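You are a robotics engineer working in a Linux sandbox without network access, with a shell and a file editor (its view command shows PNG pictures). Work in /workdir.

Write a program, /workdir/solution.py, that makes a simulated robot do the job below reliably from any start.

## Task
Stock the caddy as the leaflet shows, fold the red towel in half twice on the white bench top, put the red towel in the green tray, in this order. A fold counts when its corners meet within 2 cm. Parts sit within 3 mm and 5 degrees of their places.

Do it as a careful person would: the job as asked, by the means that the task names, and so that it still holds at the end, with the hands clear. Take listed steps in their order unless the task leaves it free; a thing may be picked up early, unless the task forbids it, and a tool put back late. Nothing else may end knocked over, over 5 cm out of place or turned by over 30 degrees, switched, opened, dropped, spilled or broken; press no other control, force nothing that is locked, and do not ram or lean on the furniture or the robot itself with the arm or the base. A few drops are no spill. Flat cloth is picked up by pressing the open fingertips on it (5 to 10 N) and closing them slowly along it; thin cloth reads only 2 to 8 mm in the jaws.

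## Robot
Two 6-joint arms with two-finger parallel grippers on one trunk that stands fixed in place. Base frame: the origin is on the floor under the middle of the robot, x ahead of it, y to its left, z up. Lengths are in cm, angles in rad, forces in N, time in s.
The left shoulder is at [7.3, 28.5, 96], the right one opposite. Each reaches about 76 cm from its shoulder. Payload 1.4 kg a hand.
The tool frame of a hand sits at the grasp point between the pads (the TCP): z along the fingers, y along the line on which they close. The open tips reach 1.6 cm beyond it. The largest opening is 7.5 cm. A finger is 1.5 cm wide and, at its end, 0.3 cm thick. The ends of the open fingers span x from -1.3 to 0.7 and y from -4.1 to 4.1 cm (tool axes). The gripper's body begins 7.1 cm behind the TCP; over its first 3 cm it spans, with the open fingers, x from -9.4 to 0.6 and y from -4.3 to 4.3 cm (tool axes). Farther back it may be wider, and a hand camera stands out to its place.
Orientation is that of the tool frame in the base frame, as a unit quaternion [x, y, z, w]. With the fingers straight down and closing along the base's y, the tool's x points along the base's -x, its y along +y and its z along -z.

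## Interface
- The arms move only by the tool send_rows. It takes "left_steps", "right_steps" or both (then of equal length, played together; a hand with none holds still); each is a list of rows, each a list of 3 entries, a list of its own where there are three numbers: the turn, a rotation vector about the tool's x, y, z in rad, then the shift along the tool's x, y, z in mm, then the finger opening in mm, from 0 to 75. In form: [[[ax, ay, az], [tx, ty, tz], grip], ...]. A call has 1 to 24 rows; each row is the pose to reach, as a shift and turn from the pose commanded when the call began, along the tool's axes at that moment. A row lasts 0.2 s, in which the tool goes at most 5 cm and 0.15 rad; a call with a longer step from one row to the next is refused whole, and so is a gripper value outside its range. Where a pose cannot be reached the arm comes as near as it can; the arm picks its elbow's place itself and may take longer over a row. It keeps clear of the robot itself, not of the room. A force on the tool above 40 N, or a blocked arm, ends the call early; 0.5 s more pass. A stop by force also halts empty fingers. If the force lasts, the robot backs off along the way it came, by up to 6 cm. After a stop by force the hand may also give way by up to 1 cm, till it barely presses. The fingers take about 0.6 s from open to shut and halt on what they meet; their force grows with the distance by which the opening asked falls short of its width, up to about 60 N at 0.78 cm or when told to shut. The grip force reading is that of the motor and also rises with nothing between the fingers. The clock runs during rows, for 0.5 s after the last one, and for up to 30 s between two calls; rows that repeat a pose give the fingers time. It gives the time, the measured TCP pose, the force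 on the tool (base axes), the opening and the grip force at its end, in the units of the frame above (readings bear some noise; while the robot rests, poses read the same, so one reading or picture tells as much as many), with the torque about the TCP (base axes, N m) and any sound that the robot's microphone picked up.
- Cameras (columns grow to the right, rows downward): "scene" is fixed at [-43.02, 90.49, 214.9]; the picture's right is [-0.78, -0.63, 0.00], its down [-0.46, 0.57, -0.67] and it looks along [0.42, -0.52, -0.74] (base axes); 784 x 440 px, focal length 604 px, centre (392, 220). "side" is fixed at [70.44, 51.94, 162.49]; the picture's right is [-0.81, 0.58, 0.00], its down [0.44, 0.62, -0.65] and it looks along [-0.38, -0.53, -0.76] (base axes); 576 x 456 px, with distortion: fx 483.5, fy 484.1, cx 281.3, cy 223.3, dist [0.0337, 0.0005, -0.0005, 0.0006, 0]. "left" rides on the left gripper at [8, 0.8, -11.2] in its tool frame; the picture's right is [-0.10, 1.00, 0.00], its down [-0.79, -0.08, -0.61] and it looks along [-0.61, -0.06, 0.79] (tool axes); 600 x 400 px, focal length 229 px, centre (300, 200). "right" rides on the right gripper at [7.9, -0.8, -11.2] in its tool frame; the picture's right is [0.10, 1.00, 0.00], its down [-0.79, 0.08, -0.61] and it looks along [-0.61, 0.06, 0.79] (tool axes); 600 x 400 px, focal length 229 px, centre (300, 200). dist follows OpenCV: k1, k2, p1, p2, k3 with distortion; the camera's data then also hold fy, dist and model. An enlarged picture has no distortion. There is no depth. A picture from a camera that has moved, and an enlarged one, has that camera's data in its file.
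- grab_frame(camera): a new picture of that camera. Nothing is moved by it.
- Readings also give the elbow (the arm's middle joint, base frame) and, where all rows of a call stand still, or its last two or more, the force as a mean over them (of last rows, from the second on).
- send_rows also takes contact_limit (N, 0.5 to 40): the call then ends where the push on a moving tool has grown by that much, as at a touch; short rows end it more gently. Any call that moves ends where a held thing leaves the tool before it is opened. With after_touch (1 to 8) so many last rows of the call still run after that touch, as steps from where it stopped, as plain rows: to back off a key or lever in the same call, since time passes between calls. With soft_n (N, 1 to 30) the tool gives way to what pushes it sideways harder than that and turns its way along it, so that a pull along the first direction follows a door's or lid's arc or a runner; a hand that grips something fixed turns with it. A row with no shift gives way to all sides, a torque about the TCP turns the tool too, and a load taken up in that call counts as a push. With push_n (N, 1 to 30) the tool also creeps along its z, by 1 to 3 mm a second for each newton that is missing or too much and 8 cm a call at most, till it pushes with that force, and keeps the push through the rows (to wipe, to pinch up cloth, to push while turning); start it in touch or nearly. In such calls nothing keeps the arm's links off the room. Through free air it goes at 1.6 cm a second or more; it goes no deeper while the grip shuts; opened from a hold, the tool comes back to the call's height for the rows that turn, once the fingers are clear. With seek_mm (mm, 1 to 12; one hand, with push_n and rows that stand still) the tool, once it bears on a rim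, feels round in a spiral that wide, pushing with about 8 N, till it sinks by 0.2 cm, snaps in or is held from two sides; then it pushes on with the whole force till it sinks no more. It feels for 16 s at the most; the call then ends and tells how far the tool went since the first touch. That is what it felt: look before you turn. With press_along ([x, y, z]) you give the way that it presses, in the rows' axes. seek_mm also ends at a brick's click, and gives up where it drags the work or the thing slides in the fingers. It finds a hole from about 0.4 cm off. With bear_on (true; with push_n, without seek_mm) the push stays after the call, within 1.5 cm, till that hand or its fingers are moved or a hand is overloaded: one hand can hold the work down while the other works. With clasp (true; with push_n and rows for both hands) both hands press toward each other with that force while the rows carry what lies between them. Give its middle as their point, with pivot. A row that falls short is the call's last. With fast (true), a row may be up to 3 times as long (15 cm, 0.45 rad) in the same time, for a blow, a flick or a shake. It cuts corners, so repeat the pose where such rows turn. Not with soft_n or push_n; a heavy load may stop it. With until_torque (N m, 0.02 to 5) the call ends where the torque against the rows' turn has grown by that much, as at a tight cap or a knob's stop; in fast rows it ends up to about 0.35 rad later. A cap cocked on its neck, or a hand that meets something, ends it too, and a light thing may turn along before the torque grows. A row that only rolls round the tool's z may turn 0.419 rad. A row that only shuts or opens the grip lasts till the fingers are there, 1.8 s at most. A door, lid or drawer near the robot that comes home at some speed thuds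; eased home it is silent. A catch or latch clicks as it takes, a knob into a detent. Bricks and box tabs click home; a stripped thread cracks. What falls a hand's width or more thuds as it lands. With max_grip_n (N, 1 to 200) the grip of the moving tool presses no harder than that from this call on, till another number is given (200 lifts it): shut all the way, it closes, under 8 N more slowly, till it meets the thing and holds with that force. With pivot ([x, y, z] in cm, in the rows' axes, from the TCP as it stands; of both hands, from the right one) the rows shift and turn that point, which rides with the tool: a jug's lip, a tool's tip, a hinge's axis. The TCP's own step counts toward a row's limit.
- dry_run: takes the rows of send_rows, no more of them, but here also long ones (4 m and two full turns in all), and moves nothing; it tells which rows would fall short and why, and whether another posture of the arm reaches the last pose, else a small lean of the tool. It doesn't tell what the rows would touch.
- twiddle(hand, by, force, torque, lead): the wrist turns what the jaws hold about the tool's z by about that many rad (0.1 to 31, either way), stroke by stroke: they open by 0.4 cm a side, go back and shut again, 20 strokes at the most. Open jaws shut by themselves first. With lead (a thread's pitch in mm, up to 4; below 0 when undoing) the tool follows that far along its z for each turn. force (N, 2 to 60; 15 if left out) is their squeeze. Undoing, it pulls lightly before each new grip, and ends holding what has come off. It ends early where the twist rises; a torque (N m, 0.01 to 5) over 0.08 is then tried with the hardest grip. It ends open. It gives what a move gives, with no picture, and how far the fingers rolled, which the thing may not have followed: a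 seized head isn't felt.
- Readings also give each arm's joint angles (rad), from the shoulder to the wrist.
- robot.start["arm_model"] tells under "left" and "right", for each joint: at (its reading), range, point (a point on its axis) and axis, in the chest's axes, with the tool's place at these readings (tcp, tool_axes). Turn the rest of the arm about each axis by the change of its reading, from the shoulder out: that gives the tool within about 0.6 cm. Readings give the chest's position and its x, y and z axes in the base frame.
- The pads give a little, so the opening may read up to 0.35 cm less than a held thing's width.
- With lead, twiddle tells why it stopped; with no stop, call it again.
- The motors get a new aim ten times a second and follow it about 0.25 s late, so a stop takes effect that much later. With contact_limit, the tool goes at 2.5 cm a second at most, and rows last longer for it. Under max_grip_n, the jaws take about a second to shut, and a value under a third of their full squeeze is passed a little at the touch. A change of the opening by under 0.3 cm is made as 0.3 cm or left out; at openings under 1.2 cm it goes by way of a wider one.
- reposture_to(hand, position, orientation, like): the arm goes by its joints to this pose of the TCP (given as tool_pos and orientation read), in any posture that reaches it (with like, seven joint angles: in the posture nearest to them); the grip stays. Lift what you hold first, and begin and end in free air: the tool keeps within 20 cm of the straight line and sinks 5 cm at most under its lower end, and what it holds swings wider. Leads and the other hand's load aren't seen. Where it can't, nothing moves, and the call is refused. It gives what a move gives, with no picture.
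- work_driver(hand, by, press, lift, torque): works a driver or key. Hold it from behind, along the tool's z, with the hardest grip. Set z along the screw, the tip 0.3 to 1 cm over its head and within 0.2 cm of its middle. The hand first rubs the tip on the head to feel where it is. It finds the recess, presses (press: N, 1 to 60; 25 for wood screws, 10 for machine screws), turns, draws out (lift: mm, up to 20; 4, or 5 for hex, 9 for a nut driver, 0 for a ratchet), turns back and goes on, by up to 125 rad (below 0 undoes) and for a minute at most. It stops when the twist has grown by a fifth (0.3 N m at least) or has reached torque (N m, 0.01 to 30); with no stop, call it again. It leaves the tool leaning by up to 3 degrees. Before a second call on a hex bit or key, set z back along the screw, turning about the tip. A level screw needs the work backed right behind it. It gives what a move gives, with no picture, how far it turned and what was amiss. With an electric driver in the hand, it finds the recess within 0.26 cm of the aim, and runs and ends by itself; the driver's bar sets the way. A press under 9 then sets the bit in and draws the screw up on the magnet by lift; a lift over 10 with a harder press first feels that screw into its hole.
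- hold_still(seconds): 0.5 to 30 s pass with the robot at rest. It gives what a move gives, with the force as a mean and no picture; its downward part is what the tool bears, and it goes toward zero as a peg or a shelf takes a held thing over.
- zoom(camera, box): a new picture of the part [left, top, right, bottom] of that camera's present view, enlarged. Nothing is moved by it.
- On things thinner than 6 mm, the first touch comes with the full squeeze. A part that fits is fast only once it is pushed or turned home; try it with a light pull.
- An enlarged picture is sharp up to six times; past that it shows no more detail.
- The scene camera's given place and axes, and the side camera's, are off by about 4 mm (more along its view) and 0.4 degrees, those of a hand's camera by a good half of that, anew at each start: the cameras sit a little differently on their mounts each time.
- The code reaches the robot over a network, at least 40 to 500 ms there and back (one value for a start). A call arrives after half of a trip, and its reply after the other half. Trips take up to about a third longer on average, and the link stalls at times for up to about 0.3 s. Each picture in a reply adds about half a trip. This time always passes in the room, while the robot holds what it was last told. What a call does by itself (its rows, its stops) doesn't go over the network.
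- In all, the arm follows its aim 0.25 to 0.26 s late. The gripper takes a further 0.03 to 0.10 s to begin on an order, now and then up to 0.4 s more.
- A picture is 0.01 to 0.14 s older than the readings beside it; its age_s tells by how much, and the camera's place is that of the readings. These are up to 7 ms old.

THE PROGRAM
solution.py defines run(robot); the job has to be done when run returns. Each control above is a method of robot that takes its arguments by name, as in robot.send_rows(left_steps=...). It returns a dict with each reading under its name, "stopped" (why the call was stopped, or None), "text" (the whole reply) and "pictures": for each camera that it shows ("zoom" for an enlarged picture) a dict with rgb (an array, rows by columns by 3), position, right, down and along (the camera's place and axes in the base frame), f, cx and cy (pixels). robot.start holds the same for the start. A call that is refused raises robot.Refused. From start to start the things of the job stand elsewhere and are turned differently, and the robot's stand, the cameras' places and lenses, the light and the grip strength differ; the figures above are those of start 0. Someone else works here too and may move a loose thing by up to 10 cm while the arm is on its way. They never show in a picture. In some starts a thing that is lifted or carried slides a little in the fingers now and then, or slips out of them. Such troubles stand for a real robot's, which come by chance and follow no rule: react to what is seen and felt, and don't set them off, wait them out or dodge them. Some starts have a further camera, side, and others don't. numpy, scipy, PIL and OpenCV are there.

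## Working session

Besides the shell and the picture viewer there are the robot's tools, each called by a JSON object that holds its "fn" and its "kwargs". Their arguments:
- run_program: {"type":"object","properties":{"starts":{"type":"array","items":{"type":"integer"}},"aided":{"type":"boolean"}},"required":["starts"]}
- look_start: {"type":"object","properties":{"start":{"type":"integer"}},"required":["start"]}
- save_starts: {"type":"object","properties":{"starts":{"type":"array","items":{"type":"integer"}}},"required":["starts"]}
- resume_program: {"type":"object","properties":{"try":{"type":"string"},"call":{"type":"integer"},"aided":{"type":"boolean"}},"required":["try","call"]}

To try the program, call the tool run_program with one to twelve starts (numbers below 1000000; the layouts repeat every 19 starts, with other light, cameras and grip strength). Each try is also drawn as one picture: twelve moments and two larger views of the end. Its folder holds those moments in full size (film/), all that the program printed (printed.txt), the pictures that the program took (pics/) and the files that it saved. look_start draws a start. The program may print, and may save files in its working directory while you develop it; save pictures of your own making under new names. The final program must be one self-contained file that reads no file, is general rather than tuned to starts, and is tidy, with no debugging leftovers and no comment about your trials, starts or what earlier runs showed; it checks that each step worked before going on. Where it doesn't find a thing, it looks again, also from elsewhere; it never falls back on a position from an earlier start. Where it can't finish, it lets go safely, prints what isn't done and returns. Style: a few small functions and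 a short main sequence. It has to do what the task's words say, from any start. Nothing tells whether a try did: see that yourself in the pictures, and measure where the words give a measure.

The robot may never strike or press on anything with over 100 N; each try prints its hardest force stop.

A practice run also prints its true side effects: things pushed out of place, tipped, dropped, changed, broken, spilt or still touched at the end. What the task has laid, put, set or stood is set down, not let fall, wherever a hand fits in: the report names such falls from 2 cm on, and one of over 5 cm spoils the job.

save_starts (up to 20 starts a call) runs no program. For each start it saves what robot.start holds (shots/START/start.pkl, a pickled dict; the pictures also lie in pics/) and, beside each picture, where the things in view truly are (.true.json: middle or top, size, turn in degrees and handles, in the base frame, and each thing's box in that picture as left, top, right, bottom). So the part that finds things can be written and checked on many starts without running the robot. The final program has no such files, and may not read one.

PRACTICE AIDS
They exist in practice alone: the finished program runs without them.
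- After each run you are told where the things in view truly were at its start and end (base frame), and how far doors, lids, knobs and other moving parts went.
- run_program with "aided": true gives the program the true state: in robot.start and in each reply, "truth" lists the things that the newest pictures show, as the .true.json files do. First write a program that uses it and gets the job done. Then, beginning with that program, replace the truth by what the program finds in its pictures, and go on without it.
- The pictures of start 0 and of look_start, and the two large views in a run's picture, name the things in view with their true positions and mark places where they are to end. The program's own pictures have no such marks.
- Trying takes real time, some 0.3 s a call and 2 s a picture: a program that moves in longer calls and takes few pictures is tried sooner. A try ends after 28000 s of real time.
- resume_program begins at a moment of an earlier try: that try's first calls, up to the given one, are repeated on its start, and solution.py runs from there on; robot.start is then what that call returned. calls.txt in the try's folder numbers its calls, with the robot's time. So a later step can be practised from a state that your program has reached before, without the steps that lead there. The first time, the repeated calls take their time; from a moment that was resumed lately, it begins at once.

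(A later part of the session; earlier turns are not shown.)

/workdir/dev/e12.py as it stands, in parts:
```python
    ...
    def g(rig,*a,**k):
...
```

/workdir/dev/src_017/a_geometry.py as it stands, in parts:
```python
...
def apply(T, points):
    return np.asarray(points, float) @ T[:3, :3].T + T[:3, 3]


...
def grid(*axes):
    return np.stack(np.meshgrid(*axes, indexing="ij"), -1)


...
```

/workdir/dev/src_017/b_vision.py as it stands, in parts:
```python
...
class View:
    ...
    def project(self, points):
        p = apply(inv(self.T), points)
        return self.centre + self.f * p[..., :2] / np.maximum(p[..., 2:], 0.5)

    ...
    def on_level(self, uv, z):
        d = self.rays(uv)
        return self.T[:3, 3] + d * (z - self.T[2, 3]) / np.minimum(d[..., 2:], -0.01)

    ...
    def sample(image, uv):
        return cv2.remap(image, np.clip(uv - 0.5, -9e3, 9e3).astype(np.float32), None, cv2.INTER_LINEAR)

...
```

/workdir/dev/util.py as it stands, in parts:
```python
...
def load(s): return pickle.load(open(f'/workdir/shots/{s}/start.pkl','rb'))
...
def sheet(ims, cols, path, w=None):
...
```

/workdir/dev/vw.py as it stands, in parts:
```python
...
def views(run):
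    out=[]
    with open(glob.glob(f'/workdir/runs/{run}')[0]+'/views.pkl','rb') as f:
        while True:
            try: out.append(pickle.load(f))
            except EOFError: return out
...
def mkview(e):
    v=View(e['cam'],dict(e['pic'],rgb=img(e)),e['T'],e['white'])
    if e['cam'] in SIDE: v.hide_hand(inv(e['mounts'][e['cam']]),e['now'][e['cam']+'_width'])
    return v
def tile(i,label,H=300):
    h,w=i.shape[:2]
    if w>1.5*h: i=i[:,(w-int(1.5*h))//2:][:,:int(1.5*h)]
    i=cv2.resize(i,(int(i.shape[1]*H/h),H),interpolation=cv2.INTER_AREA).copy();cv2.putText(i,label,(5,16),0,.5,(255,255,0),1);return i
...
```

```bash
cd /workdir; for d in runs/018_*; do echo "== $d"; grep -h "F1\|F2\|END\|FAIL\|STOP" $d/log.txt | cut -c1-150 | sed 's/^\[[^]]*\] //' | head -12; done
```

```text
== runs/018_start114
F1 {'early': 55} [ 1.  -0.3  1.1] [ 0.8 -0.3  0.3]
F2 2.2 (-0.8 0.5 0.3) (0.2 0.4 1.1) (0.5 0.6 2.5) (0.0 -1.5 3.6) dT [ 0.55 -0.9 ]
END 2.3 (0.3 -1.2 0.7) (-0.4 -0.3 1.3) (-0.7 0.4 1.8) (0.8 1.1 2.5) K [-12.03   5.66]
== runs/018_start115
F1 {'early': 70} [ 1.4 -0.3  1.2] [ 1.6 -2.  -0.4]
F2 2.7 (-0.6 0.9 0.3) (0.7 0.5 1.5) (0.2 0.3 2.3) (-0.4 -1.8 2.3) dT [-0.2  -1.45]
END 2.1 (-0.3 -0.5 0.7) (-0.5 0.7 1.4) (-0.3 0.3 2.0) (1.0 -0.6 2.5) K [-9.78  6.51]
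== runs/018_start116
FAIL spread the towel's corner is not where it was w 7.51 3.86 46.8 24.1 74.3 | 59.9 18.6 74.3 | 68.4 7.1 76.8 | 41.1 3.9 74.3 0.37 79.5
FAIL spread the towel's corner is not where it was w 7.51 3.77 46.8 24.1 74.3 | 59.9 18.6 74.3 | 68.4 7.1 76.8 | 41.1 3.9 74.3 0.37 79.5
FAIL spread the towel's corner is not where it was w 7.51 3.77 46.8 24.1 74.3 | 59.9 18.6 74.3 | 68.4 7.1 76.8 | 41.1 3.9 74.3 0.37 79.5
FAIL spread the fingers hold no cloth w 7.51 0.0 46.8 24.1 74.3 | 59.9 18.6 74.3 | 68.2 6.4 76.9 | 40.6 4.2 74.3 0.37 79.5 tips [42.3  5
FAIL spread the towel's corner is not where it was w 7.51 3.83 46.8 24.1 74.3 | 59.9 18.6 74.3 | 68.2 6.4 76.9 | 40.6 4.2 74.3 0.37 79.5
FAIL spread the towel's corner is not where it was w 7.51 3.8 46.8 24.1 74.3 | 59.9 18.6 74.3 | 68.2 6.4 76.9 | 40.6 4.2 74.3 0.37 79.5 
FAIL spread the towel's corner is not where it was w 7.51 3.8 46.8 24.1 74.3 | 59.9 18.6 74.3 | 68.2 6.4 76.9 | 40.6 4.2 74.3 0.37 79.5 
== runs/018_start119
STOP stopped in row 15 (right hand): the held thing left the tool; the commanded pose is now the measured one
FAIL spread stopped in row 15 (right hand): the held thing left the tool; the commanded pose is now the measured one w 0.28 0.0 61.0 25.
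F1 {'early': 0} [ 0.4 -0.4  1.8] [ 0.7 -0.4  0.5]
F2 2.3 (-1.0 0.5 0.3) (-0.3 0.2 1.3) (0.7 0.6 2.5) (0.5 -1.2 2.3) dT [ 1.25 -0.65]
END 3.1 (0.2 -1.5 0.7) (-0.4 -0.6 1.0) (-0.7 0.6 1.3) (0.9 1.5 1.8) K [-10.89   4.79]
== runs/018_start121
F1 {'early': 0} [-2.7 -1.3 -0.8] [-0.6  0.1 -1. ]
F2 2.3 (0.5 0.4 0.9) (-0.7 0.7 0.3) (-0.1 -1.5 2.5) (0.4 0.3 1.8) dT [ 0.25 -1.15]
END 1.9 (-0.7 0.3 1.5) (-0.4 -0.5 0.7) (1.2 0.2 2.6) (-0.2 0.1 2.2) K [-11.14   7.22]
== runs/018_start123
F1 {'early': 70} [ 0.6 -0.6  1. ] [ 0.9 -0.1  0.3]
F2 2.2 (-0.5 0.6 0.4) (0.2 0.1 1.1) (0.6 0.7 2.3) (-0.4 -1.3 2.6) dT [ 0.25 -0.65]
END 1.7 (-0.0 -0.9 0.7) (-0.1 -0.3 1.2) (-0.7 0.7 1.6) (0.9 0.5 2.6) K [-10.67   5.87]
== runs/018_start124
F1 {'early': 55} [ 1.  -0.3  1. ] [0.7 0.1 0.4]
F2 2.5 (-0.8 0.7 0.3) (0.1 0.6 1.2) (0.3 0.4 2.4) (0.3 -1.6 3.0) dT [ 0.66 -1.25]
END 2.9 (0.0 -1.2 0.7) (-0.6 -0.2 1.1) (-0.6 0.0 1.6) (1.2 1.4 1.9) K [-11.22   5.84]
== runs/018_start127
F1 {'early': 0} [ 0.7 -0.4  0.9] [ 0.7 -0.1  0.2]
F2 2.2 (-1.0 0.6 0.3) (-0.2 0.2 1.0) (0.8 0.5 2.5) (0.3 -1.3 2.8) dT [ 1.1 -0.8]
END 2.5 (-0.0 -1.4 0.7) (-0.2 -0.5 1.1) (-0.7 1.0 1.2) (0.9 0.8 2.4) K [-11.3    5.04]
== runs/018_start129
F1 {'early': 70} [ 0.8 -0.3  1.2] [ 0.6 -0.1  0.4]
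F2 1.5 (-0.5 0.2 0.3) (0.3 -0.2 1.1) (0.3 0.7 2.5) (-0.2 -0.7 2.6) dT [0.15 0.  ]
END 1.8 (0.7 -0.4 0.7) (-0.0 0.2 1.2) (-1.0 0.1 2.1) (0.3 0.1 2.7) K [-11.03   6.18]
== runs/018_start130
STOP stopped in row 4 (right hand): the held thing left the tool; the commanded pose is now the measured one
STOP stopped in row 4 (right hand): the held thing left the tool; the commanded pose is now the measured one
FAIL spread the fingers hold no cloth w 7.48 0.0 22.8 27.1 74.3 | 48.6 30.0 74.8 | 53.2 -11.2 74.3 | 24.1 -13.9 74.8 0.96 76.9 tips [ 51
F1 {'early': 55} [-0.9  0.3 -0.5] [-0.5  0.2 -0.7]
F2 1.8 (0.5 0.3 0.8) (-0.4 0.6 0.4) (-0.2 -1.2 2.3) (0.2 0.3 2.1) dT [-0.05 -0.9 ]
END 1.6 (-0.6 0.3 1.1) (0.2 -0.4 0.7) (1.0 0.1 2.6) (-0.5 0.1 1.7) K [-10.79   6.23]
== runs/018_start131
STOP stopped in row 5 (left hand): the held thing left the tool; the commanded pose is now the measured one
STOP stopped in row 7 (right hand): the held thing left the tool; the commanded pose is now the measured one
F1 {'early': 70} [ 1.3 -0.1  0.9] [1.  0.  0.1]
F2 2.3 (-0.9 0.7 0.3) (0.4 0.6 1.1) (0.9 0.3 2.5) (-0.4 -1.5 3.8) dT [ 0.5  -1.25]
END 1.7 (-0.1 -0.9 0.7) (-0.6 0.0 1.3) (-0.3 0.4 1.8) (1.1 0.4 2.5) K [-10.8    7.73]
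== runs/018_start132
F1 {'early': 0} [-1.  -0.6 -0.5] [-1.8 -0.7 -0.9]
F2 2.3 (0.8 0.3 0.7) (-0.1 -0.4 0.3) (-1.2 -0.6 2.5) (0.5 0.6 1.2) dT [-0.7   0.05]
END 1.9 (-0.4 0.4 0.8) (1.0 0.0 0.7) (-0.1 -1.2 2.7) (-0.4 0.7 1.4) K [-10.86   7.92]
```

```bash
cd /workdir; for s in 114 124 127 129; do echo "== $s"; sed -n '/> fold_strip/,$p' runs/018_start$s/log.txt | sed 's/^\[[^]]*\] //' | grep -v "SEE\|TRAY\|DONE" | cut -c1-170; done
```

```text
== 114
> fold_strip
  nip [ 40.   -21.32] [0.02 1.  ] rel [-4.85  0.12]
  press right 1.3/1 | 0.5/1 | 0.3/5 | 0.2/6 | 0.2/9
  nipped w 7.46 0.75 44.2 20.2 74.3 | 45.2 19.9 75.4 | 44.8 -19.8 76.4 | 43.2 -20.4 74.7 0.49 77.0 tips [ 40.2 -17.9  74.4]
  carried w 7.46 0.57 44.9 0.8 74.3 | 45.8 0.6 75.4 | 44.7 -26.7 97.5 | 42.8 -27.9 96.4 0.34 98.1 tips [ 40.  -25.9  95.8]
  carried w 7.46 0.55 44.9 0.8 74.3 | 45.8 0.6 75.4 | 46.1 -5.3 80.3 | 44.3 -6.8 79.1 0.27 80.6 tips [41.5 -4.4 77.8]
  target [-4.61 -0.09] [ 0.09 -1.  ]
  carried w 7.46 0.57 44.6 1.4 74.3 | 45.6 1.2 75.3 | 45.8 -3.7 79.2 | 44.0 -5.2 78.0 0.26 79.4 tips [41.3 -2.6 76.7]
<fold_strip w 7.46 3.22 44.6 1.4 74.3 | 45.6 1.3 75.1 | 45.9 1.5 76.5 | 45.4 -0.6 77.6 0.27 78.2 tips [41.6  3.9 96.9]
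F2 2.2 (-0.8 0.5 0.3) (0.2 0.4 1.1) (0.5 0.6 2.5) (0.0 -1.5 3.6) dT [ 0.55 -0.9 ]
> lay_in_tray
  nip [41.03  0.99] [ 0.08 -1.  ] rel [-4.82 -0.46]
  press left 1.9/1 | 1.2/2 | 0.7/3 | 0.6/4 | 0.6/6
  nipped w 1.22 7.46 44.2 -3.2 74.4 | 45.6 -3.6 74.5 | 46.0 -2.7 76.6 | 45.5 -3.8 80.0 0.23 80.0 tips [41.8 -5.1 74.7]
  carried w 1.17 7.46 43.4 -13.9 95.2 | 44.6 -14.2 95.9 | 44.4 -13.1 97.7 | 42.7 -13.7 100.9 0.1 100.9 tips [ 41.  -15.5  95.3]
  carried w 1.12 7.46 52.0 37.2 97.0 | 52.9 38.6 97.4 | 52.5 39.4 99.2 | 53.0 39.1 102.4 0.1 102.4 tips [53.5 35.3 97.3]
  carried w 1.09 7.46 32.2 37.6 75.4 | 32.7 39.1 76.1 | 31.8 39.8 77.6 | 31.4 39.5 80.8 0.24 80.8 tips [33.5 35.8 76.1]
<lay_in_tray w 7.46 7.46 28.7 37.6 74.7 | 28.0 38.4 75.3 | 27.6 39.1 75.8 | 29.1 39.9 76.5 0.27 77.9 tips
END 2.3 (0.3 -1.2 0.7) (-0.4 -0.3 1.3) (-0.7 0.4 1.8) (0.8 1.1 2.5) K [-12.03   5.66]
== 124
> fold_strip
  nip [ 39.76 -16.03] [0.08 1.  ] rel [-5.04  0.37]
  press right 1.2/2 | 0.5/2 | 0.4/5 | 0.3/7 | 0.3/9
  nipped w 7.47 0.7 44.8 25.3 74.3 | 45.7 25.1 75.3 | 44.7 -15.1 75.6 | 43.6 -15.4 74.8 0.49 77.3 tips [ 40.2 -12.6  74.4]
  carried w 7.47 0.58 45.4 6.0 74.3 | 46.3 5.9 75.3 | 44.8 -21.8 97.0 | 43.6 -22.4 96.4 0.33 97.7 tips [ 40.2 -20.5  95.8]
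  carried w 7.47 0.57 45.4 6.0 74.3 | 46.3 5.9 75.3 | 45.7 -0.9 79.9 | 44.7 -1.5 79.1 0.27 80.2 tips [41.5  0.9 77.7]
  target [-4.8   0.08] [ 0.06 -1.  ]
  carried w 7.47 0.57 45.1 7.5 74.3 | 46.0 7.4 75.3 | 45.8 1.1 78.9 | 44.7 0.5 78.2 0.27 79.3 tips [41.5  3.  76.7]
<fold_strip w 7.47 3.23 45.1 7.5 74.3 | 46.0 7.4 75.2 | 46.2 7.2 76.4 | 46.2 5.2 77.0 0.27 78.5 tips [41.8  9.6 96.6]
F2 2.5 (-0.8 0.7 0.3) (0.1 0.6 1.2) (0.3 0.4 2.4) (0.3 -1.6 3.0) dT [ 0.66 -1.25]
> lay_in_tray
  nip [41.27  6.98] [ 0.13 -0.99] rel [-4.95 -0.22]
  press left 1.9/2 | 0.9/1 | 0.5/2 | 0.4/2 | 0.3/7
  nipped w 1.27 7.48 44.9 3.3 74.3 | 45.7 3.9 75.5 | 46.7 3.1 77.1 | 46.2 2.5 79.3 0.23 79.7 tips [42.1  1.1 74.6]
  carried w 1.24 7.48 44.0 -7.4 95.3 | 44.5 -6.6 96.6 | 45.0 -7.7 98.7 | 43.8 -8.1 100.6 0.1 100.6 tips [41.4 -9.3 95.4]
  carried w 1.22 7.48 55.7 42.5 97.4 | 55.0 43.5 98.2 | 55.9 44.2 100.1 | 56.2 44.1 102.4 0.1 102.4 tips [57.1 40.4 97.9]
  carried w 1.19 7.48 36.4 43.1 75.2 | 35.6 43.6 75.4 | 36.1 44.9 77.6 | 35.8 44.9 80.0 0.23 80.0 tips [37.2 40.8 76.1]
<lay_in_tray w 7.47 7.48 33.0 42.9 74.7 | 32.3 44.0 75.1 | 32.3 44.2 75.6 | 34.1 45.5 75.9 0.26 78.4 tips
END 2.9 (0.0 -1.2 0.7) (-0.6 -0.2 1.1) (-0.6 0.0 1.6) (1.2 1.4 1.9) K [-11.22   5.84]
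== 127
> fold_strip
  nip [ 39.64 -10.95] [0.09 1.  ] rel [-5.09  0.34]
  press right 1.0/1 | 0.4/3 | 0.3/4 | 0.2/5 | 0.1/10
  nipped w 7.46 0.77 44.5 30.5 74.3 | 45.2 30.0 75.2 | 44.5 -9.2 76.6 | 43.7 -8.8 74.7 0.47 77.3 tips [39.9 -7.5 74.3]
  carried w 7.46 0.66 46.9 10.0 74.3 | 47.6 9.5 75.2 | 44.2 -16.9 98.2 | 43.4 -16.8 96.4 0.33 98.8 tips [ 39.7 -16.2  95.9]
  carried w 7.46 0.66 46.9 10.0 74.3 | 47.6 9.5 75.2 | 46.7 3.5 81.5 | 46.5 3.5 79.6 0.27 81.8 tips [43.1  4.7 77.9]
  target [-4.85  0.25] [ 0.09 -1.  ]
  carried w 7.46 0.66 46.5 11.2 74.3 | 47.1 10.8 75.3 | 46.5 5.2 80.2 | 46.3 5.4 78.2 0.27 80.5 tips [43.   6.7 76.5]
<fold_strip w 7.46 3.15 46.4 11.2 74.3 | 47.2 10.8 75.0 | 48.2 11.1 76.5 | 47.6 9.3 76.8 0.28 77.6 tips [42.9 13.4 96.9]
F2 2.2 (-1.0 0.6 0.3) (-0.2 0.2 1.0) (0.8 0.5 2.5) (0.3 -1.3 2.8) dT [ 1.1 -0.8]
> lay_in_tray
  nip [43.23 11.14] [ 0.11 -0.99] rel [-4.97  0.03]
  press left 1.8/1 | 0.9/-2 | 0.5/1 | 0.4/4 | 0.3/7
  nipped w 1.12 7.49 46.1 6.6 74.7 | 47.1 6.6 75.5 | 48.4 6.4 77.4 | 47.2 5.9 79.7 0.23 79.7 tips [43.9  4.9 74.6]
  carried w 1.08 7.49 45.5 -3.9 95.8 | 46.2 -3.9 96.9 | 47.0 -4.4 99.1 | 45.2 -4.9 100.8 0.11 100.8 tips [43.4 -5.6 95.6]
  carried w 1.05 7.49 51.5 47.6 97.5 | 51.2 48.2 98.4 | 51.8 49.4 100.4 | 52.1 48.6 102.4 0.1 102.4 tips [52.5 45.8 97.7]
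  carried w 1.05 7.49 31.6 47.3 75.9 | 31.1 47.8 76.5 | 30.9 49.2 78.7 | 30.8 48.6 80.6 0.23 80.6 tips [32.1 45.8 76.6]
<lay_in_tray w 7.49 7.49 27.5 46.6 74.7 | 27.3 47.5 75.1 | 26.9 49.0 75.2 | 28.5 48.8 76.4 0.26 78.1 tips
END 2.5 (-0.0 -1.4 0.7) (-0.2 -0.5 1.1) (-0.7 1.0 1.2) (0.9 0.8 2.4) K [-11.3    5.04]
== 129
> fold_strip
  nip [ 43.   -20.56] [0.08 1.  ] rel [-4.76  0.55]
  press right 1.2/2 | 0.4/2 | 0.2/3 | 0.1/6 | 0.1/8
  nipped w 7.45 0.83 47.8 20.8 74.3 | 48.6 20.5 75.5 | 47.7 -19.0 76.1 | 46.5 -19.4 75.2 0.48 77.2 tips [ 43.5 -16.6  74.5]
  carried w 7.45 0.76 48.9 -0.4 74.3 | 49.7 -0.8 75.5 | 47.7 -27.0 97.2 | 46.2 -27.7 96.6 0.34 97.7 tips [ 43.2 -25.5  95.7]
  carried w 7.45 0.72 48.9 -0.4 74.3 | 49.7 -0.8 75.5 | 49.0 -6.8 80.4 | 47.8 -7.5 79.7 0.27 80.6 tips [44.9 -5.2 77.7]
  target [-4.74  0.59] [ 0. -1.]
  carried w 7.45 0.72 48.9 -0.1 74.3 | 49.7 -0.5 75.5 | 48.8 -4.9 79.2 | 47.6 -5.6 78.4 0.26 80.4 tips [44.9 -3.2 76.5]
<fold_strip w 7.45 3.2 48.9 -0.1 74.3 | 49.7 -0.5 75.1 | 49.7 0.4 76.5 | 49.2 -1.0 76.6 0.26 78.7 tips [45.5  3.  97.1]
F2 1.5 (-0.5 0.2 0.3) (0.3 -0.2 1.1) (0.3 0.7 2.5) (-0.2 -0.7 2.6) dT [0.15 0.  ]
> lay_in_tray
  nip [44.89  1.01] [ 0. -1.] rel [-4.81  0.6 ]
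  press left 1.7/0 | 0.9/1 | 0.6/2 | 0.5/4 | 0.5/5
  nipped w 1.15 7.49 48.8 -4.5 74.9 | 49.6 -3.7 75.7 | 49.8 -4.2 78.7 | 49.2 -4.4 79.8 0.23 79.8 tips [45.3 -5.  74.7]
  carried w 1.12 7.49 48.1 -15.3 100.3 | 48.4 -14.3 100.7 | 47.5 -14.0 103.9 | 46.3 -14.0 104.8 0.11 104.8 tips [ 45.3 -16.   99.5]
  carried w 1.08 7.49 62.7 38.0 96.9 | 61.9 38.5 97.5 | 61.4 38.7 100.7 | 61.4 38.7 101.9 0.1 101.9 tips [63.  35.7 97.4]
  carried w 1.04 7.49 42.8 38.6 74.9 | 41.9 38.9 75.8 | 41.5 39.3 78.9 | 41.4 39.4 80.1 0.24 80.1 tips [43.1 36.3 75.8]
<lay_in_tray w 7.49 7.49 39.7 39.0 74.7 | 39.0 39.6 75.2 | 38.0 39.5 76.1 | 39.3 39.5 76.7 0.27 77.6 tips
END 1.8 (0.7 -0.4 0.7) (-0.0 0.2 1.2) (-1.0 0.1 2.1) (0.3 0.1 2.7) K [-11.03   6.18]
```

```bash
cd /workdir; python3 -c "import mujoco" ; python3 -c "import numba"; which gcc g++ cc; nproc; ls runs/018_start114 runs/018_start114/film; cat dev/vw.py; head -c 600 runs/018_start114/calls.txt
```

```text
2
runs/018_start114:
calls.txt
film
film.png
log.txt
pics
printed.txt
solution.py
views.pkl

runs/018_start114/film:
00_0s.png
01_24s.png
02_46s.png
03_76s.png
04_99s.png
05_125s.png
06_157s.png
07_200s.png
08_249s.png
09_326s.png
10_408s.png
11_506s.png
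from lib import *
import sys
def views(run):
    out=[]
    with open(glob.glob(f'/workdir/runs/{run}')[0]+'/views.pkl','rb') as f:
        while True:
            try: out.append(pickle.load(f))
            except EOFError: return out
def img(e): return cv2.imdecode(e['png'],1)
def mkview(e):
    v=View(e['cam'],dict(e['pic'],rgb=img(e)),e['T'],e['white'])
    if e['cam'] in SIDE: v.hide_hand(inv(e['mounts'][e['cam']]),e['now'][e['cam']+'_width'])
    return v
def tile(i,label,H=300):
    h,w=i.shape[:2]
    if w>1.5*h: i=i[:,(w-int(1.5*h))//2:][:,:int(1.5*h)]
    i=cv2.resize(i,(int(i.shape[1]*H/h),H),interpolation=cv2.INTER_AREA).copy();cv2.putText(i,label,(5,16),0,.5,(255,255,0),1);return i
if __name__=='__main__':
    ims=[]
    for run in sys.argv[1].split(','):
        for e in views(run):
            n,tag,cam=e['n'],e['tag'],e['cam'];name=e['extra'].get('name')
            if eval(sys.argv[2]): ims.append(tile(img(e),f"{run.split('t')[-1]}:{n} {cam} {tag}",int(sys.argv[4]) if len(sys.argv)>4 else 260))
    sheet(ims,int(sys.argv[3]) if len(sys.argv)>3 else 4,'/workdir/v/a.png');print(len(ims))
1 0.1 s zoom
2 3.7 s send_rows
3 3.9 s zoom
4 6.4 s send_rows
5 6.5 s zoom
6 8.0 s send_rows
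7 9.8 s send_rows
8 9.9 s zoom
9 11.5 s send_rows
10 13.9 s send_rows
11 14.0 s zoom
12 18.1 s send_rows
13 18.2 s zoom
14 23.5 s send_rows
15 23.6 s zoom
16 25.6 s send_rows
17 25.8 s zoom
18 27.4 s send_rows
19 30.0 s hold_still
20 30.1 s zoom
21 34.8 s send_rows
22 35.0 s zoom
23 35.4 s zoom
24 37.2 s send_rows
25 37.3 s grab_frame
26 39.0 s send_rows
27 39.1 s grab_frame
28 40.8 s send_rows
29 40.9 s grab_frame
30 46.5 s send_rows
31 47.7 s send_rows
32 47.8 s zoom
33 48.8 s send_rows
34 50.2 s senTraceback (most recent call last):
  File "<string>", line 1, in <module>
    import numba
ModuleNotFoundError: No module named 'numba'
which: no gcc in (/usr/local/sbin:/usr/local/bin:/usr/sbin:/usr/bin:/sbin:/bin)
which: no g++ in (/usr/local/sbin:/usr/local/bin:/usr/sbin:/usr/bin:/sbin:/bin)
which: no cc in (/usr/local/sbin:/usr/local/bin:/usr/sbin:/usr/bin:/sbin:/bin)
```

```bash
cd /workdir; python3 -c "import mujoco; print(mujoco.__version__)"; free -g | head -2; python3 - <<'EOF'
import json,glob
f=sorted(glob.glob('/workdir/shots/0/pics/*.true.json')+glob.glob('/workdir/shots/0/*.true.json'))
print(f)
for t in (lambda j:j if isinstance(j,list) else j.get('things',j))(json.load(open(f[-1]))):
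    if 'towel' in str(t.get('name','')): print(t)
EOF
```

```text
3.10.0
               total        used        free      shared  buff/cache   available
Mem:               3           0           3           0           0           3
['/workdir/shots/0/pics/000_left.true.json', '/workdir/shots/0/pics/000_right.true.json', '/workdir/shots/0/pics/000_scene.true.json', '/workdir/shots/0/pics/000_side.true.json']
{'name': 'red towel', 'centre': [45.8, -2.7, 75.9], 'corners': [[34.5, 2.8, 74.3], [35.0, -15.9, 74.3], [56.1, -11.5, 75.5], [54.1, 3.3, 76.1]], 'top_z': 79.5, 'own_corners': [[34.5, 2.8, 74.3], [49.3, 1.8, 74.3], [60.0, -5.6, 77.5], [35.0, -15.9, 74.3]], 'lies_open': 0.35, 'box': [161, 222, 286, 321]}
```

```bash
cd /workdir; for s in 114 124 127 129; do grep -h "STOCKED\|^\[[0-9 p]*\] >\|DONE" runs/018_start$s/log.txt | cut -c1-40 | tr '\n' ' '; echo; done; ls -la --time-style=full-iso runs/018_*/printed.txt | awk '{print $7,$9}'
```

```text
[318 504 p58] STOCKED [328 519 p65] > spread [394 718 p71] > fold_open [428 847 p75] > fold_strip [462 975 p79] > lay_in_tray [505 1124 p84] DONE 
[424 670 p61] STOCKED [436 692 p68] > spread [513 968 p74] > fold_open [556 1106 p78] > fold_strip [593 1217 p82] > lay_in_tray [640 1396 p87] DONE 
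[321 514 p59] STOCKED [330 530 p66] > spread [397 807 p72] > fold_open [430 944 p76] > fold_strip [463 1046 p80] > lay_in_tray [506 1189 p85] DONE 
[413 630 p61] STOCKED [422 647 p67] > spread [487 906 p73] > fold_open [523 1030 p77] > fold_strip [559 1135 p81] > lay_in_tray [606 1290 p85] DONE 
09:32:30.512327149 runs/018_start114/printed.txt
09:37:44.654217770 runs/018_start115/printed.txt
09:29:11.260618008 runs/018_start116/printed.txt
09:43:37.080366615 runs/018_start119/printed.txt
09:37:38.451881504 runs/018_start121/printed.txt
09:34:16.636509685 runs/018_start123/printed.txt
09:36:17.399673721 runs/018_start124/printed.txt
09:33:36.140440750 runs/018_start127/printed.txt
09:35:17.402288248 runs/018_start129/printed.txt
09:38:08.516856428 runs/018_start130/printed.txt
09:34:11.680259530 runs/018_start131/printed.txt
09:38:26.225847405 runs/018_start132/printed.txt
```

```bash
cd /workdir/dev; python3 - <<'EOF'
from vw import *
ims=[]
for s in (114,124,127,119,129,131):
    V=views(f'018_start{s}')
    for e in [V[-1]]+[e for e in V if e['tag']=='lay_in_tray'][-2:-1]:
        v=mkview(e);t=[t for t in e['truth'] if t['name']=='red towel'][0];c=np.array(t['centre'])
        ax=np.linspace(15,-15,420);P=grid(c[0]+ax,c[1]+ax,[75.8])[:,:,0];P=apply(e['extra']['off'],P)
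        i=v.sample(v.rgb,v.project(P));i=np.clip(i*1.25,0,255).astype(np.uint8).copy()
        for k,q in enumerate(t['own_corners']):
            q=apply(e['extra']['off'],q);g=v.on_level(v.project(q),75.8);g=apply(inv(e['extra']['off']),g)
            cv2.putText(i,str(k),(int((c[1]+15-g[1])*14)-3,int((c[0]+15-g[0])*14)+3),0,.35,(255,255,0),1)
        ims.append(tile(i,str(s),420))
sheet(ims,4,'/workdir/v/a.png')
EOF
```

```text
(no output)
```

View /workdir/v/a.png

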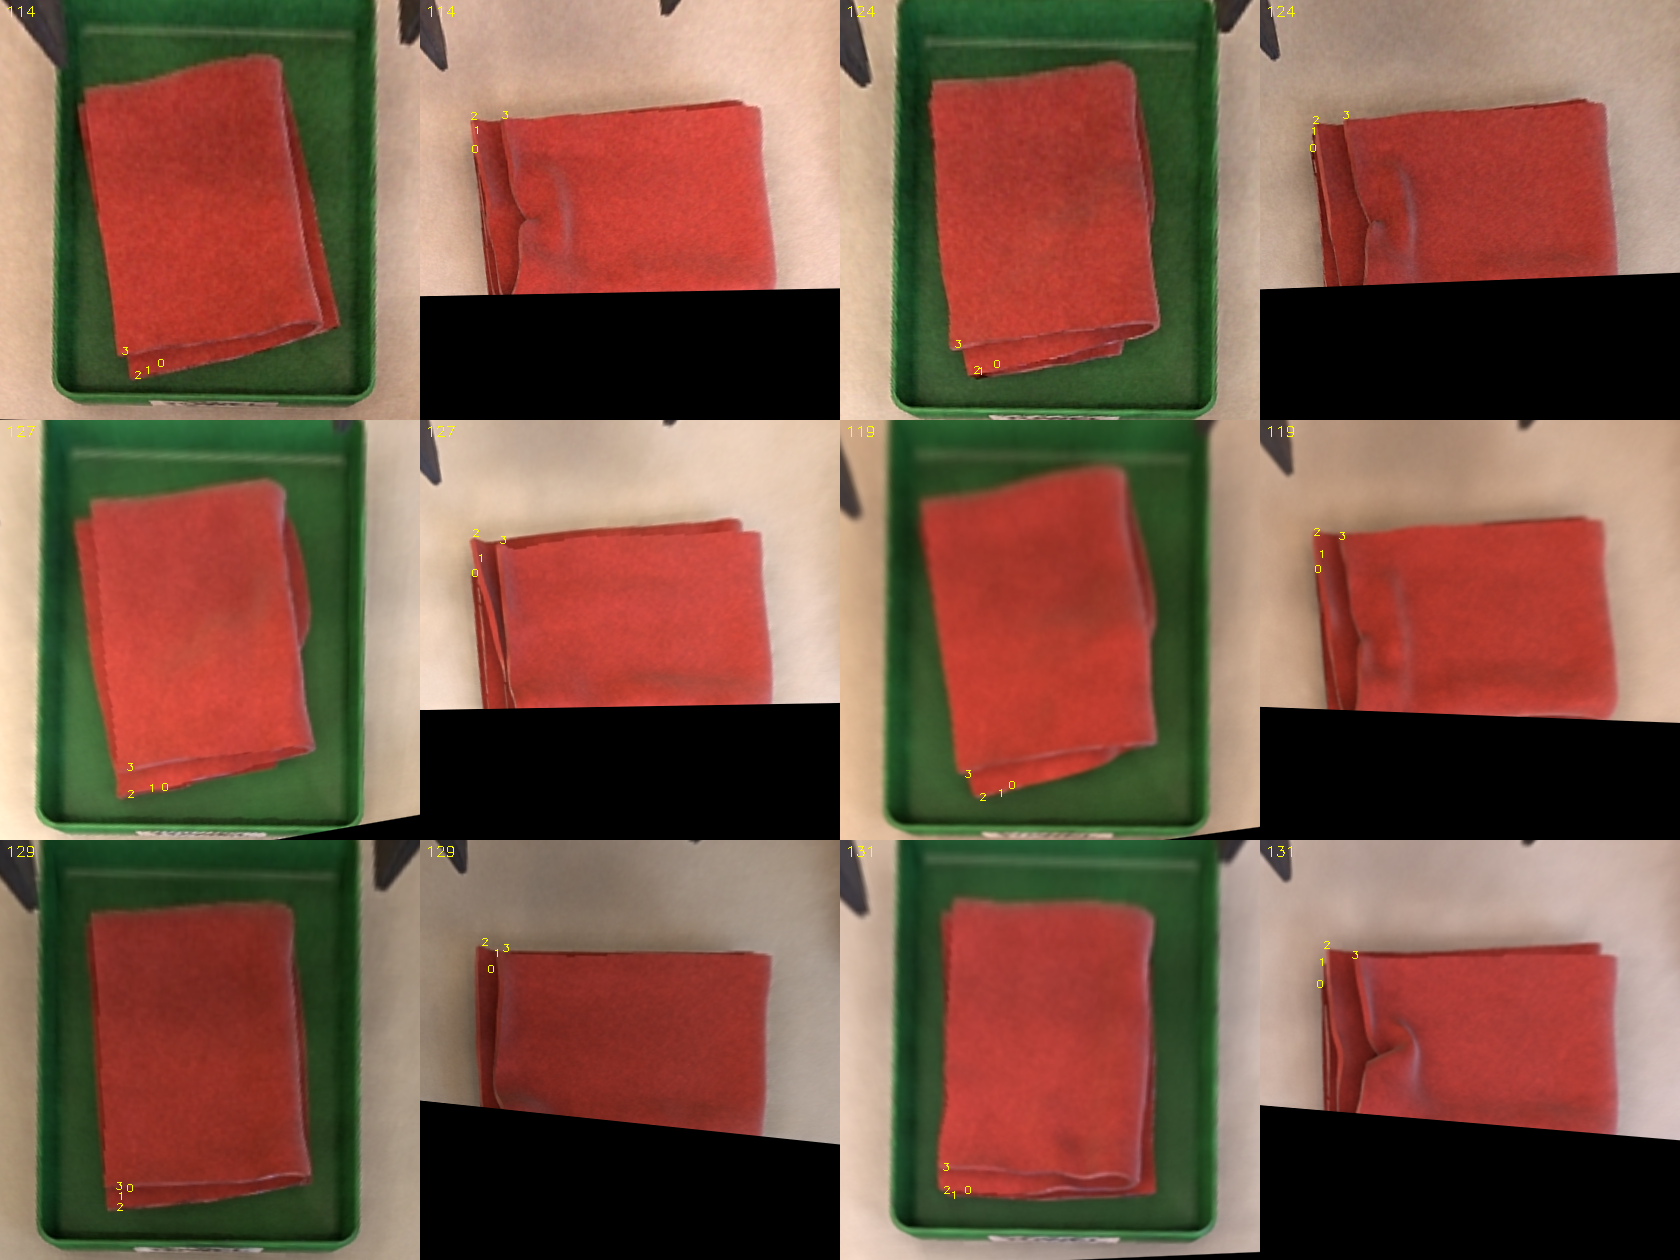

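```bash
cd /workdir/dev; cat > q22.py <<'EOF'
import glob,re,sys,numpy as np
def nums(s): return [float(x) for x in re.findall(r'-?\d+\.?\d*',s)]
def cor(l): return np.array(nums(l.split(' w ')[1])[2:14]).reshape(4,3),nums(l.split(' w ')[1])[:2]
rows=[]
for d in sorted(sum([glob.glob(f'/workdir/runs/{r}_*') for r in sys.argv[1].split(',')],[])):
    L=[re.sub(r'^\[[^]]*\] ','',l.rstrip()) for l in open(d+'/log.txt')]
    for i,l in enumerate(L):
        if l.startswith('<fold_strip'):
            j=max(k for k in range(i) if L[k].startswith('> fold_strip'));S=L[j:i]
            k=[k for k in range(j) if L[k].startswith('<fold_open')]
            if not k: continue
            C1,_=cor(L[k[-1]]);C,_=cor(l)
            top=C1[1,2]>C1[0,2]
            o=[0,1,2,3] if C1[0,1]>C1[3,1] else [3,2,1,0]
            if C1[o[0],2]>C1[o[1],2]: o=[o[1],o[0],o[3],o[2]]
            C,C1=C[o],C1[o]
            n=[s for s in S if s.startswith('  nip ')][0];e=nums(n)[:2]
            N,w=cor([s for s in S if 'nipped' in s][0]);w2=cor([s for s in S if 'carried' in s][-1])[1];N=N[o]
            rows.append((w2[1],f"{d[14:17]}_{d.split('start')[1]:4s} rel {e[1]-C1[2,1]:5.1f} w {w[1]:.2f} {w2[1]:.2f} F1R {np.round(C1[2]-C1[3],1)} nipped23 {np.round(N[2]-N[3],1)} z3 {N[3,2]-74:.1f} | c2-c3 {np.round(C[2]-C[3],1)} c1-c0 {np.round(C[1]-C[0],1)[:2]} c2-c1 {np.round(C[2]-C[1],1)[:2]}"))
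for r in sorted(rows): print(r[1])
EOF
python3 q22.py 015,016,018
```

```text
016_96   rel   0.7 w 0.86 0.44 F1R [ 1.  -0.1  0.2] nipped23 [ 1.7 -0.1  0.8] z3 1.0 | c2-c3 [ 1.1  2.1 -1. ] c1-c0 [0.8 0.1] c2-c1 [-0.9 -0.6]
018_115  rel   0.2 w 0.62 0.47 F1R [ 1.6 -2.  -0.4] nipped23 [ 1.4 -1.3  0.3] z3 1.6 | c2-c3 [0.7 2.1 0. ] c1-c0 [ 1.3 -0.4] c2-c1 [-0.5 -0.2]
018_114  rel   0.1 w 0.75 0.57 F1R [ 0.8 -0.3  0.3] nipped23 [1.6 0.6 1.7] z3 0.7 | c2-c3 [ 0.5  2.1 -1.1] c1-c0 [ 1.  -0.1] c2-c1 [0.3 0.2]
018_124  rel   0.4 w 0.70 0.57 F1R [0.7 0.1 0.4] nipped23 [1.1 0.3 0.8] z3 0.8 | c2-c3 [ 0.   2.  -0.6] c1-c0 [ 0.9 -0.1] c2-c1 [ 0.2 -0.2]
018_132  rel  -0.3 w 0.64 0.60 F1R [1.8 0.7 0.9] nipped23 [1.7 0.5 3.3] z3 0.4 | c2-c3 [ 1.8  1.2 -1.3] c1-c0 [1.  0.7] c2-c1 [-0.3  0.3]
016_102  rel   0.3 w 0.65 0.62 F1R [-1.8 -1.   0.3] nipped23 [0.  1.3 0.5] z3 0.7 | c2-c3 [-1.7  2.5 -0.2] c1-c0 [ 0.5 -1.2] c2-c1 [-3.2  0.1]
018_119  rel   0.4 w 0.84 0.62 F1R [ 0.7 -0.4  0.5] nipped23 [ 1.1 -0.1  0.6] z3 1.1 | c2-c3 [0.2 1.8 0.2] c1-c0 [ 0.7 -0.3] c2-c1 [1.  0.4]
016_105  rel   0.5 w 0.72 0.64 F1R [0.9 0.  0.4] nipped23 [ 0.3 -0.3  1.2] z3 0.8 | c2-c3 [ 0.3  1.4 -0.2] c1-c0 [1.4 0.1] c2-c1 [-2.   0.6]
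018_123  rel   0.1 w 0.88 0.64 F1R [ 0.9 -0.1  0.3] nipped23 [ 0.7 -0.4  1.6] z3 1.2 | c2-c3 [ 1.   2.  -0.3] c1-c0 [ 0.7 -0.5] c2-c1 [0.4 0.6]
018_131  rel   0.3 w 0.81 0.64 F1R [1.  0.  0.1] nipped23 [1.2 0.1 1.2] z3 0.9 | c2-c3 [ 1.3  1.8 -1.3] c1-c0 [ 1.3 -0.1] c2-c1 [ 0.5 -0.3]
018_127  rel   0.4 w 0.77 0.66 F1R [ 0.7 -0.1  0.2] nipped23 [ 0.8 -0.4  1.9] z3 0.7 | c2-c3 [ 0.6  1.8 -0.3] c1-c0 [ 0.8 -0.4] c2-c1 [1.  0.3]
016_104  rel   0.3 w 0.78 0.68 F1R [1.1 0.  0.1] nipped23 [ 1.4 -0.1  1.5] z3 0.9 | c2-c3 [ 0.9  1.8 -0.3] c1-c0 [ 0.6 -0.2] c2-c1 [-0.7  0.9]
016_112  rel   0.5 w 0.83 0.68 F1R [-2.2 -0.3  0.5] nipped23 [-0.9  1.5  0.5] z3 1.3 | c2-c3 [-1.7  1.2  0.2] c1-c0 [-2.1 -0.4] c2-c1 [-0.3 -1.2]
015_68   rel   0.5 w 0.71 0.69 F1R [ 0.7 -0.3  0.3] nipped23 [ 0.5 -0.3  0.8] z3 0.6 | c2-c3 [ 0.2  2.2 -0.4] c1-c0 [ 1.6 -0.6] c2-c1 [-0.6  1.4]
016_100  rel   0.6 w 0.69 0.69 F1R [ 1.2 -0.2 -0.1] nipped23 [ 0.9 -0.5  0.8] z3 0.9 | c2-c3 [ 1.1  1.6 -0.3] c1-c0 [ 0.6 -0.2] c2-c1 [0.2 0.5]
018_121  rel   0.4 w 0.86 0.70 F1R [ 0.6 -0.1  1. ] nipped23 [ 0.1 -0.5  1.1] z3 1.1 | c2-c3 [ 0.5  1.8 -0.7] c1-c0 [ 1.2 -0.3] c2-c1 [-0.1 -0.1]
018_129  rel   0.5 w 0.83 0.72 F1R [ 0.6 -0.1  0.4] nipped23 [1.2 0.4 0.9] z3 1.2 | c2-c3 [ 0.5  1.4 -0.1] c1-c0 [ 0.8 -0.4] c2-c1 [0.  0.9]
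018_130  rel   0.6 w 0.86 0.72 F1R [ 0.5 -0.2  0.7] nipped23 [ 0.1 -0.2  1.3] z3 1.2 | c2-c3 [ 0.4  1.6 -0.2] c1-c0 [ 0.9 -0.2] c2-c1 [-0.3  0. ]
016_113  rel   0.5 w 0.90 0.73 F1R [0.5 0.3 0.4] nipped23 [ 0.2 -0.3  1.1] z3 0.9 | c2-c3 [ 0.4  1.7 -0.6] c1-c0 [0.5 0.2] c2-c1 [-0.7  0.6]
015_70   rel   0.4 w 0.77 0.75 F1R [ 0.8 -0.1  0.3] nipped23 [ 0.7 -0.6  0.8] z3 0.7 | c2-c3 [ 0.3  2.1 -0.4] c1-c0 [ 1.1 -0.3] c2-c1 [0.5 1. ]
015_83   rel   0.3 w 0.78 0.75 F1R [ 0.9 -0.6  0.3] nipped23 [ 0.6 -0.5  0.4] z3 0.6 | c2-c3 [ 0.2  3.1 -0.6] c1-c0 [ 1.9 -0.6] c2-c1 [0.7 1.4]
015_62   rel   0.4 w 0.78 0.76 F1R [ 0.8 -0.2  0.3] nipped23 [ 0.7 -0.8  0.6] z3 0.8 | c2-c3 [ 0.5  1.9 -0.5] c1-c0 [ 0.9 -0.4] c2-c1 [0.7 0.8]
016_111  rel   0.1 w 0.84 0.76 F1R [-2.  -0.7  0.8] nipped23 [-1.5  0.9  0.5] z3 0.8 | c2-c3 [-2.6  2.6  0.1] c1-c0 [ 0.7 -0.6] c2-c1 [-3.8  2. ]
016_97   rel  -0.2 w 0.78 0.76 F1R [0.6 0.6 0.4] nipped23 [2.5 1.4 2.5] z3 0.3 | c2-c3 [ 0.4  0.9 -0.4] c1-c0 [-1.2  0.1] c2-c1 [-0.2  1.7]
```

```bash
cd /workdir; for s in 114 124 127 129; do t=$(grep -h "> fold_open" runs/018_start$s/log.txt | head -1| cut -c2-4); echo $s $t; awk -v t=$t '$2>t-2.5 && $2<t+3' runs/018_start$s/calls.txt | tr '\n' ';'; echo; done; cat dev/lib.py | head -30; grep -n "def layout" -A4 dev/tab.py | cut -c1-200; sed -n '1,/> fold_strip/p' runs/018_start116/log.txt | sed -n '/STOCKED/,$p' | cut -c1-200 | head -20
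```

```text
114 394
311 392.2 s send_rows;312 392.3 s grab_frame;313 392.5 s grab_frame;314 393.7 s send_rows;315 393.8 s grab_frame;316 394.0 s grab_frame;
124 513
345 511.4 s send_rows;346 511.7 s grab_frame;347 512.1 s grab_frame;348 513.3 s send_rows;349 513.6 s grab_frame;350 514.0 s grab_frame;
127 397
313 395.1 s send_rows;314 395.2 s grab_frame;315 395.3 s grab_frame;316 396.6 s send_rows;317 396.7 s grab_frame;318 396.9 s grab_frame;
129 487
350 485.8 s send_rows;351 485.9 s grab_frame;352 486.2 s grab_frame;353 487.4 s send_rows;354 487.5 s grab_frame;355 487.9 s grab_frame;
import glob
from util import load,truth,sheet,pic,pickle,Image,json
for _f in sorted(glob.glob('/workdir/src/[a-y]_*.py')): exec(compile(open(_f).read(),_f,'exec'))
np.set_printoptions(precision=2,suppress=True,linewidth=170)
def camT(c): return pose(c['position'],Rotation.from_matrix(np.stack([c['right'],c['down'],c['along']],1)).as_matrix())
def bench_of(s): return np.array([t for t in truth(s) if t['name']=='white bench top'][0]['top'])
def draw(view,outline,T,k=1,im=None,col=(0,255,0)):
    if im is None: im=cv2.resize(view.rgb.astype(np.uint8),None,fx=k,fy=k,interpolation=cv2.INTER_CUBIC)
    for c,P,N in outline(apply(inv(T),view.T[:3,3])):
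        for p in view.project(apply(T,P[:,0])): cv2.circle(im,tuple(np.clip(np.rint((p*k-.5)*8),-1e6,1e6).astype(int)),6,col if c else (255,255,255),-1,cv2.LINE_AA,3)
    return im
ORDER=['horn','lotion','spray','teal','grey','pink','green','blue','yellow']
def true_items(s):
    """true start places by colour name (union over the cameras' lists)"""
    best=max((truth(s,c) for c in ('scene','side','right','left')),key=lambda T:sum(t['name'].split()[-1] in('horn','bottle','can','block','stick') for t in T))
    T=[t for t in best if t['name'].split()[-1] in('horn','bottle','can','block','stick')]
    assert len(T)==9,s
    return {n:standing(t['centre'],t['yaw']+90) for n,t in zip(ORDER,T)}
def rd(r,h): return pose(r[h+'_tool_pos'],Rotation.from_quat(r[h+'_orientation']).as_matrix())
class FakeRobot:
    def __init__(s,start): s.start=start
def bounds(name,T,m=0): return hull(name,T,m,-m)
3:def layout(robot):
4-    tr=robot.start['truth'];B=[t for t in tr if t['name']=='white bench top'][0]['top'][:2]
5-    def cost(s):
6-        P=np.array([v[:2] for v in TAB[s]['items'].values()])
7-        return 9*norm(np.subtract(B,TAB[s]['B']))+sum(norm(np.subtract(t['centre'][:2],TAB[s]['items'][k][:2])) for k,n in KIND.items() if k in STACKS for t in tr if t['name']==n)+sum(norm(P-t['cent
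[467 751 p66] STOCKED
[476 762 p68] TRAY [-1.27  0.4 ] [22.55 29.73] -0.8 True
[479 769 p70] EDGE 32.4 34.1
[482 773 p72] SEE area 482 [24.81 27.34] yaw -15.3 [56.93 12.18] True flat False [19.0, 27.8] far [4.76 1.31] [ 0.85 -0.6 ]
[482 773 p72] > spread
[489 783 p73] FAIL spread the towel's corner is not where it was w 7.51 3.86 46.8 24.1 74.3 | 59.9 18.6 74.3 | 68.4 7.1 76.8 | 41.1 3.9 74.3 0.37 79.5 tips [43.1  9.1 80.2]
[498 794 p75] SEE area 475 [24.62 28.05] yaw -15.4 [57.29 12.  ] True flat False [19.1, 29.6] far [4.83 0.92] [2.36 0.92]
[498 794 p75] > spread
[505 805 p76] FAIL spread the towel's corner is not where it was w 7.51 3.77 46.8 24.1 74.3 | 59.9 18.6 74.3 | 68.4 7.1 76.8 | 41.1 3.9 74.3 0.37 79.5 tips [43.2  9.4 80.2]
[513 817 p78] SEE area 475 [24.69 28.03] yaw -15.1 [57.29 12.04] True flat False [18.9, 29.2] far [4.71 1.11] [2.12 0.63]
[513 817 p78] > spread
[521 827 p79] FAIL spread the towel's corner is not where it was w 7.51 3.77 46.8 24.1 74.3 | 59.9 18.6 74.3 | 68.4 7.1 76.8 | 41.1 3.9 74.3 0.37 79.5 tips [43.2  9.6 80.1]
[529 840 p81] SEE area 474 [24.65 27.9 ] yaw -15.3 [57.23 12.04] True flat False [19.1, 29.2] far [4.83 0.91] [2.   0.67]
[529 840 p81] > spread
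[536 849 p82]   prepinch w 7.51 3.83 46.8 24.1 74.3 | 59.9 18.6 74.3 | 68.4 7.1 76.8 | 41.1 3.9 74.3 0.37 79.5 tips [43.1  9.6 80.5]
[536 849 p82]   aim [19] (3, array([1.45, 1.84]))
[543 869 p82]   press right 1.2/1 | 0.5/2 | 0.4/3 | 0.3/7 | 0.3/7
[550 896 p82] FAIL spread the fingers hold no cloth w 7.51 0.0 46.8 24.1 74.3 | 59.9 18.6 74.3 | 68.2 6.4 76.9 | 40.6 4.2 74.3 0.37 79.5 tips [42.3  5.6 75.8]
[561 914 p84] SEE area 480 [24.52 28.44] yaw -16.9 [57.19 11.89] True flat False [19.0, 29.8] far [4.77 1.14] [2.5  1.01]
[561 914 p84] > spread
```

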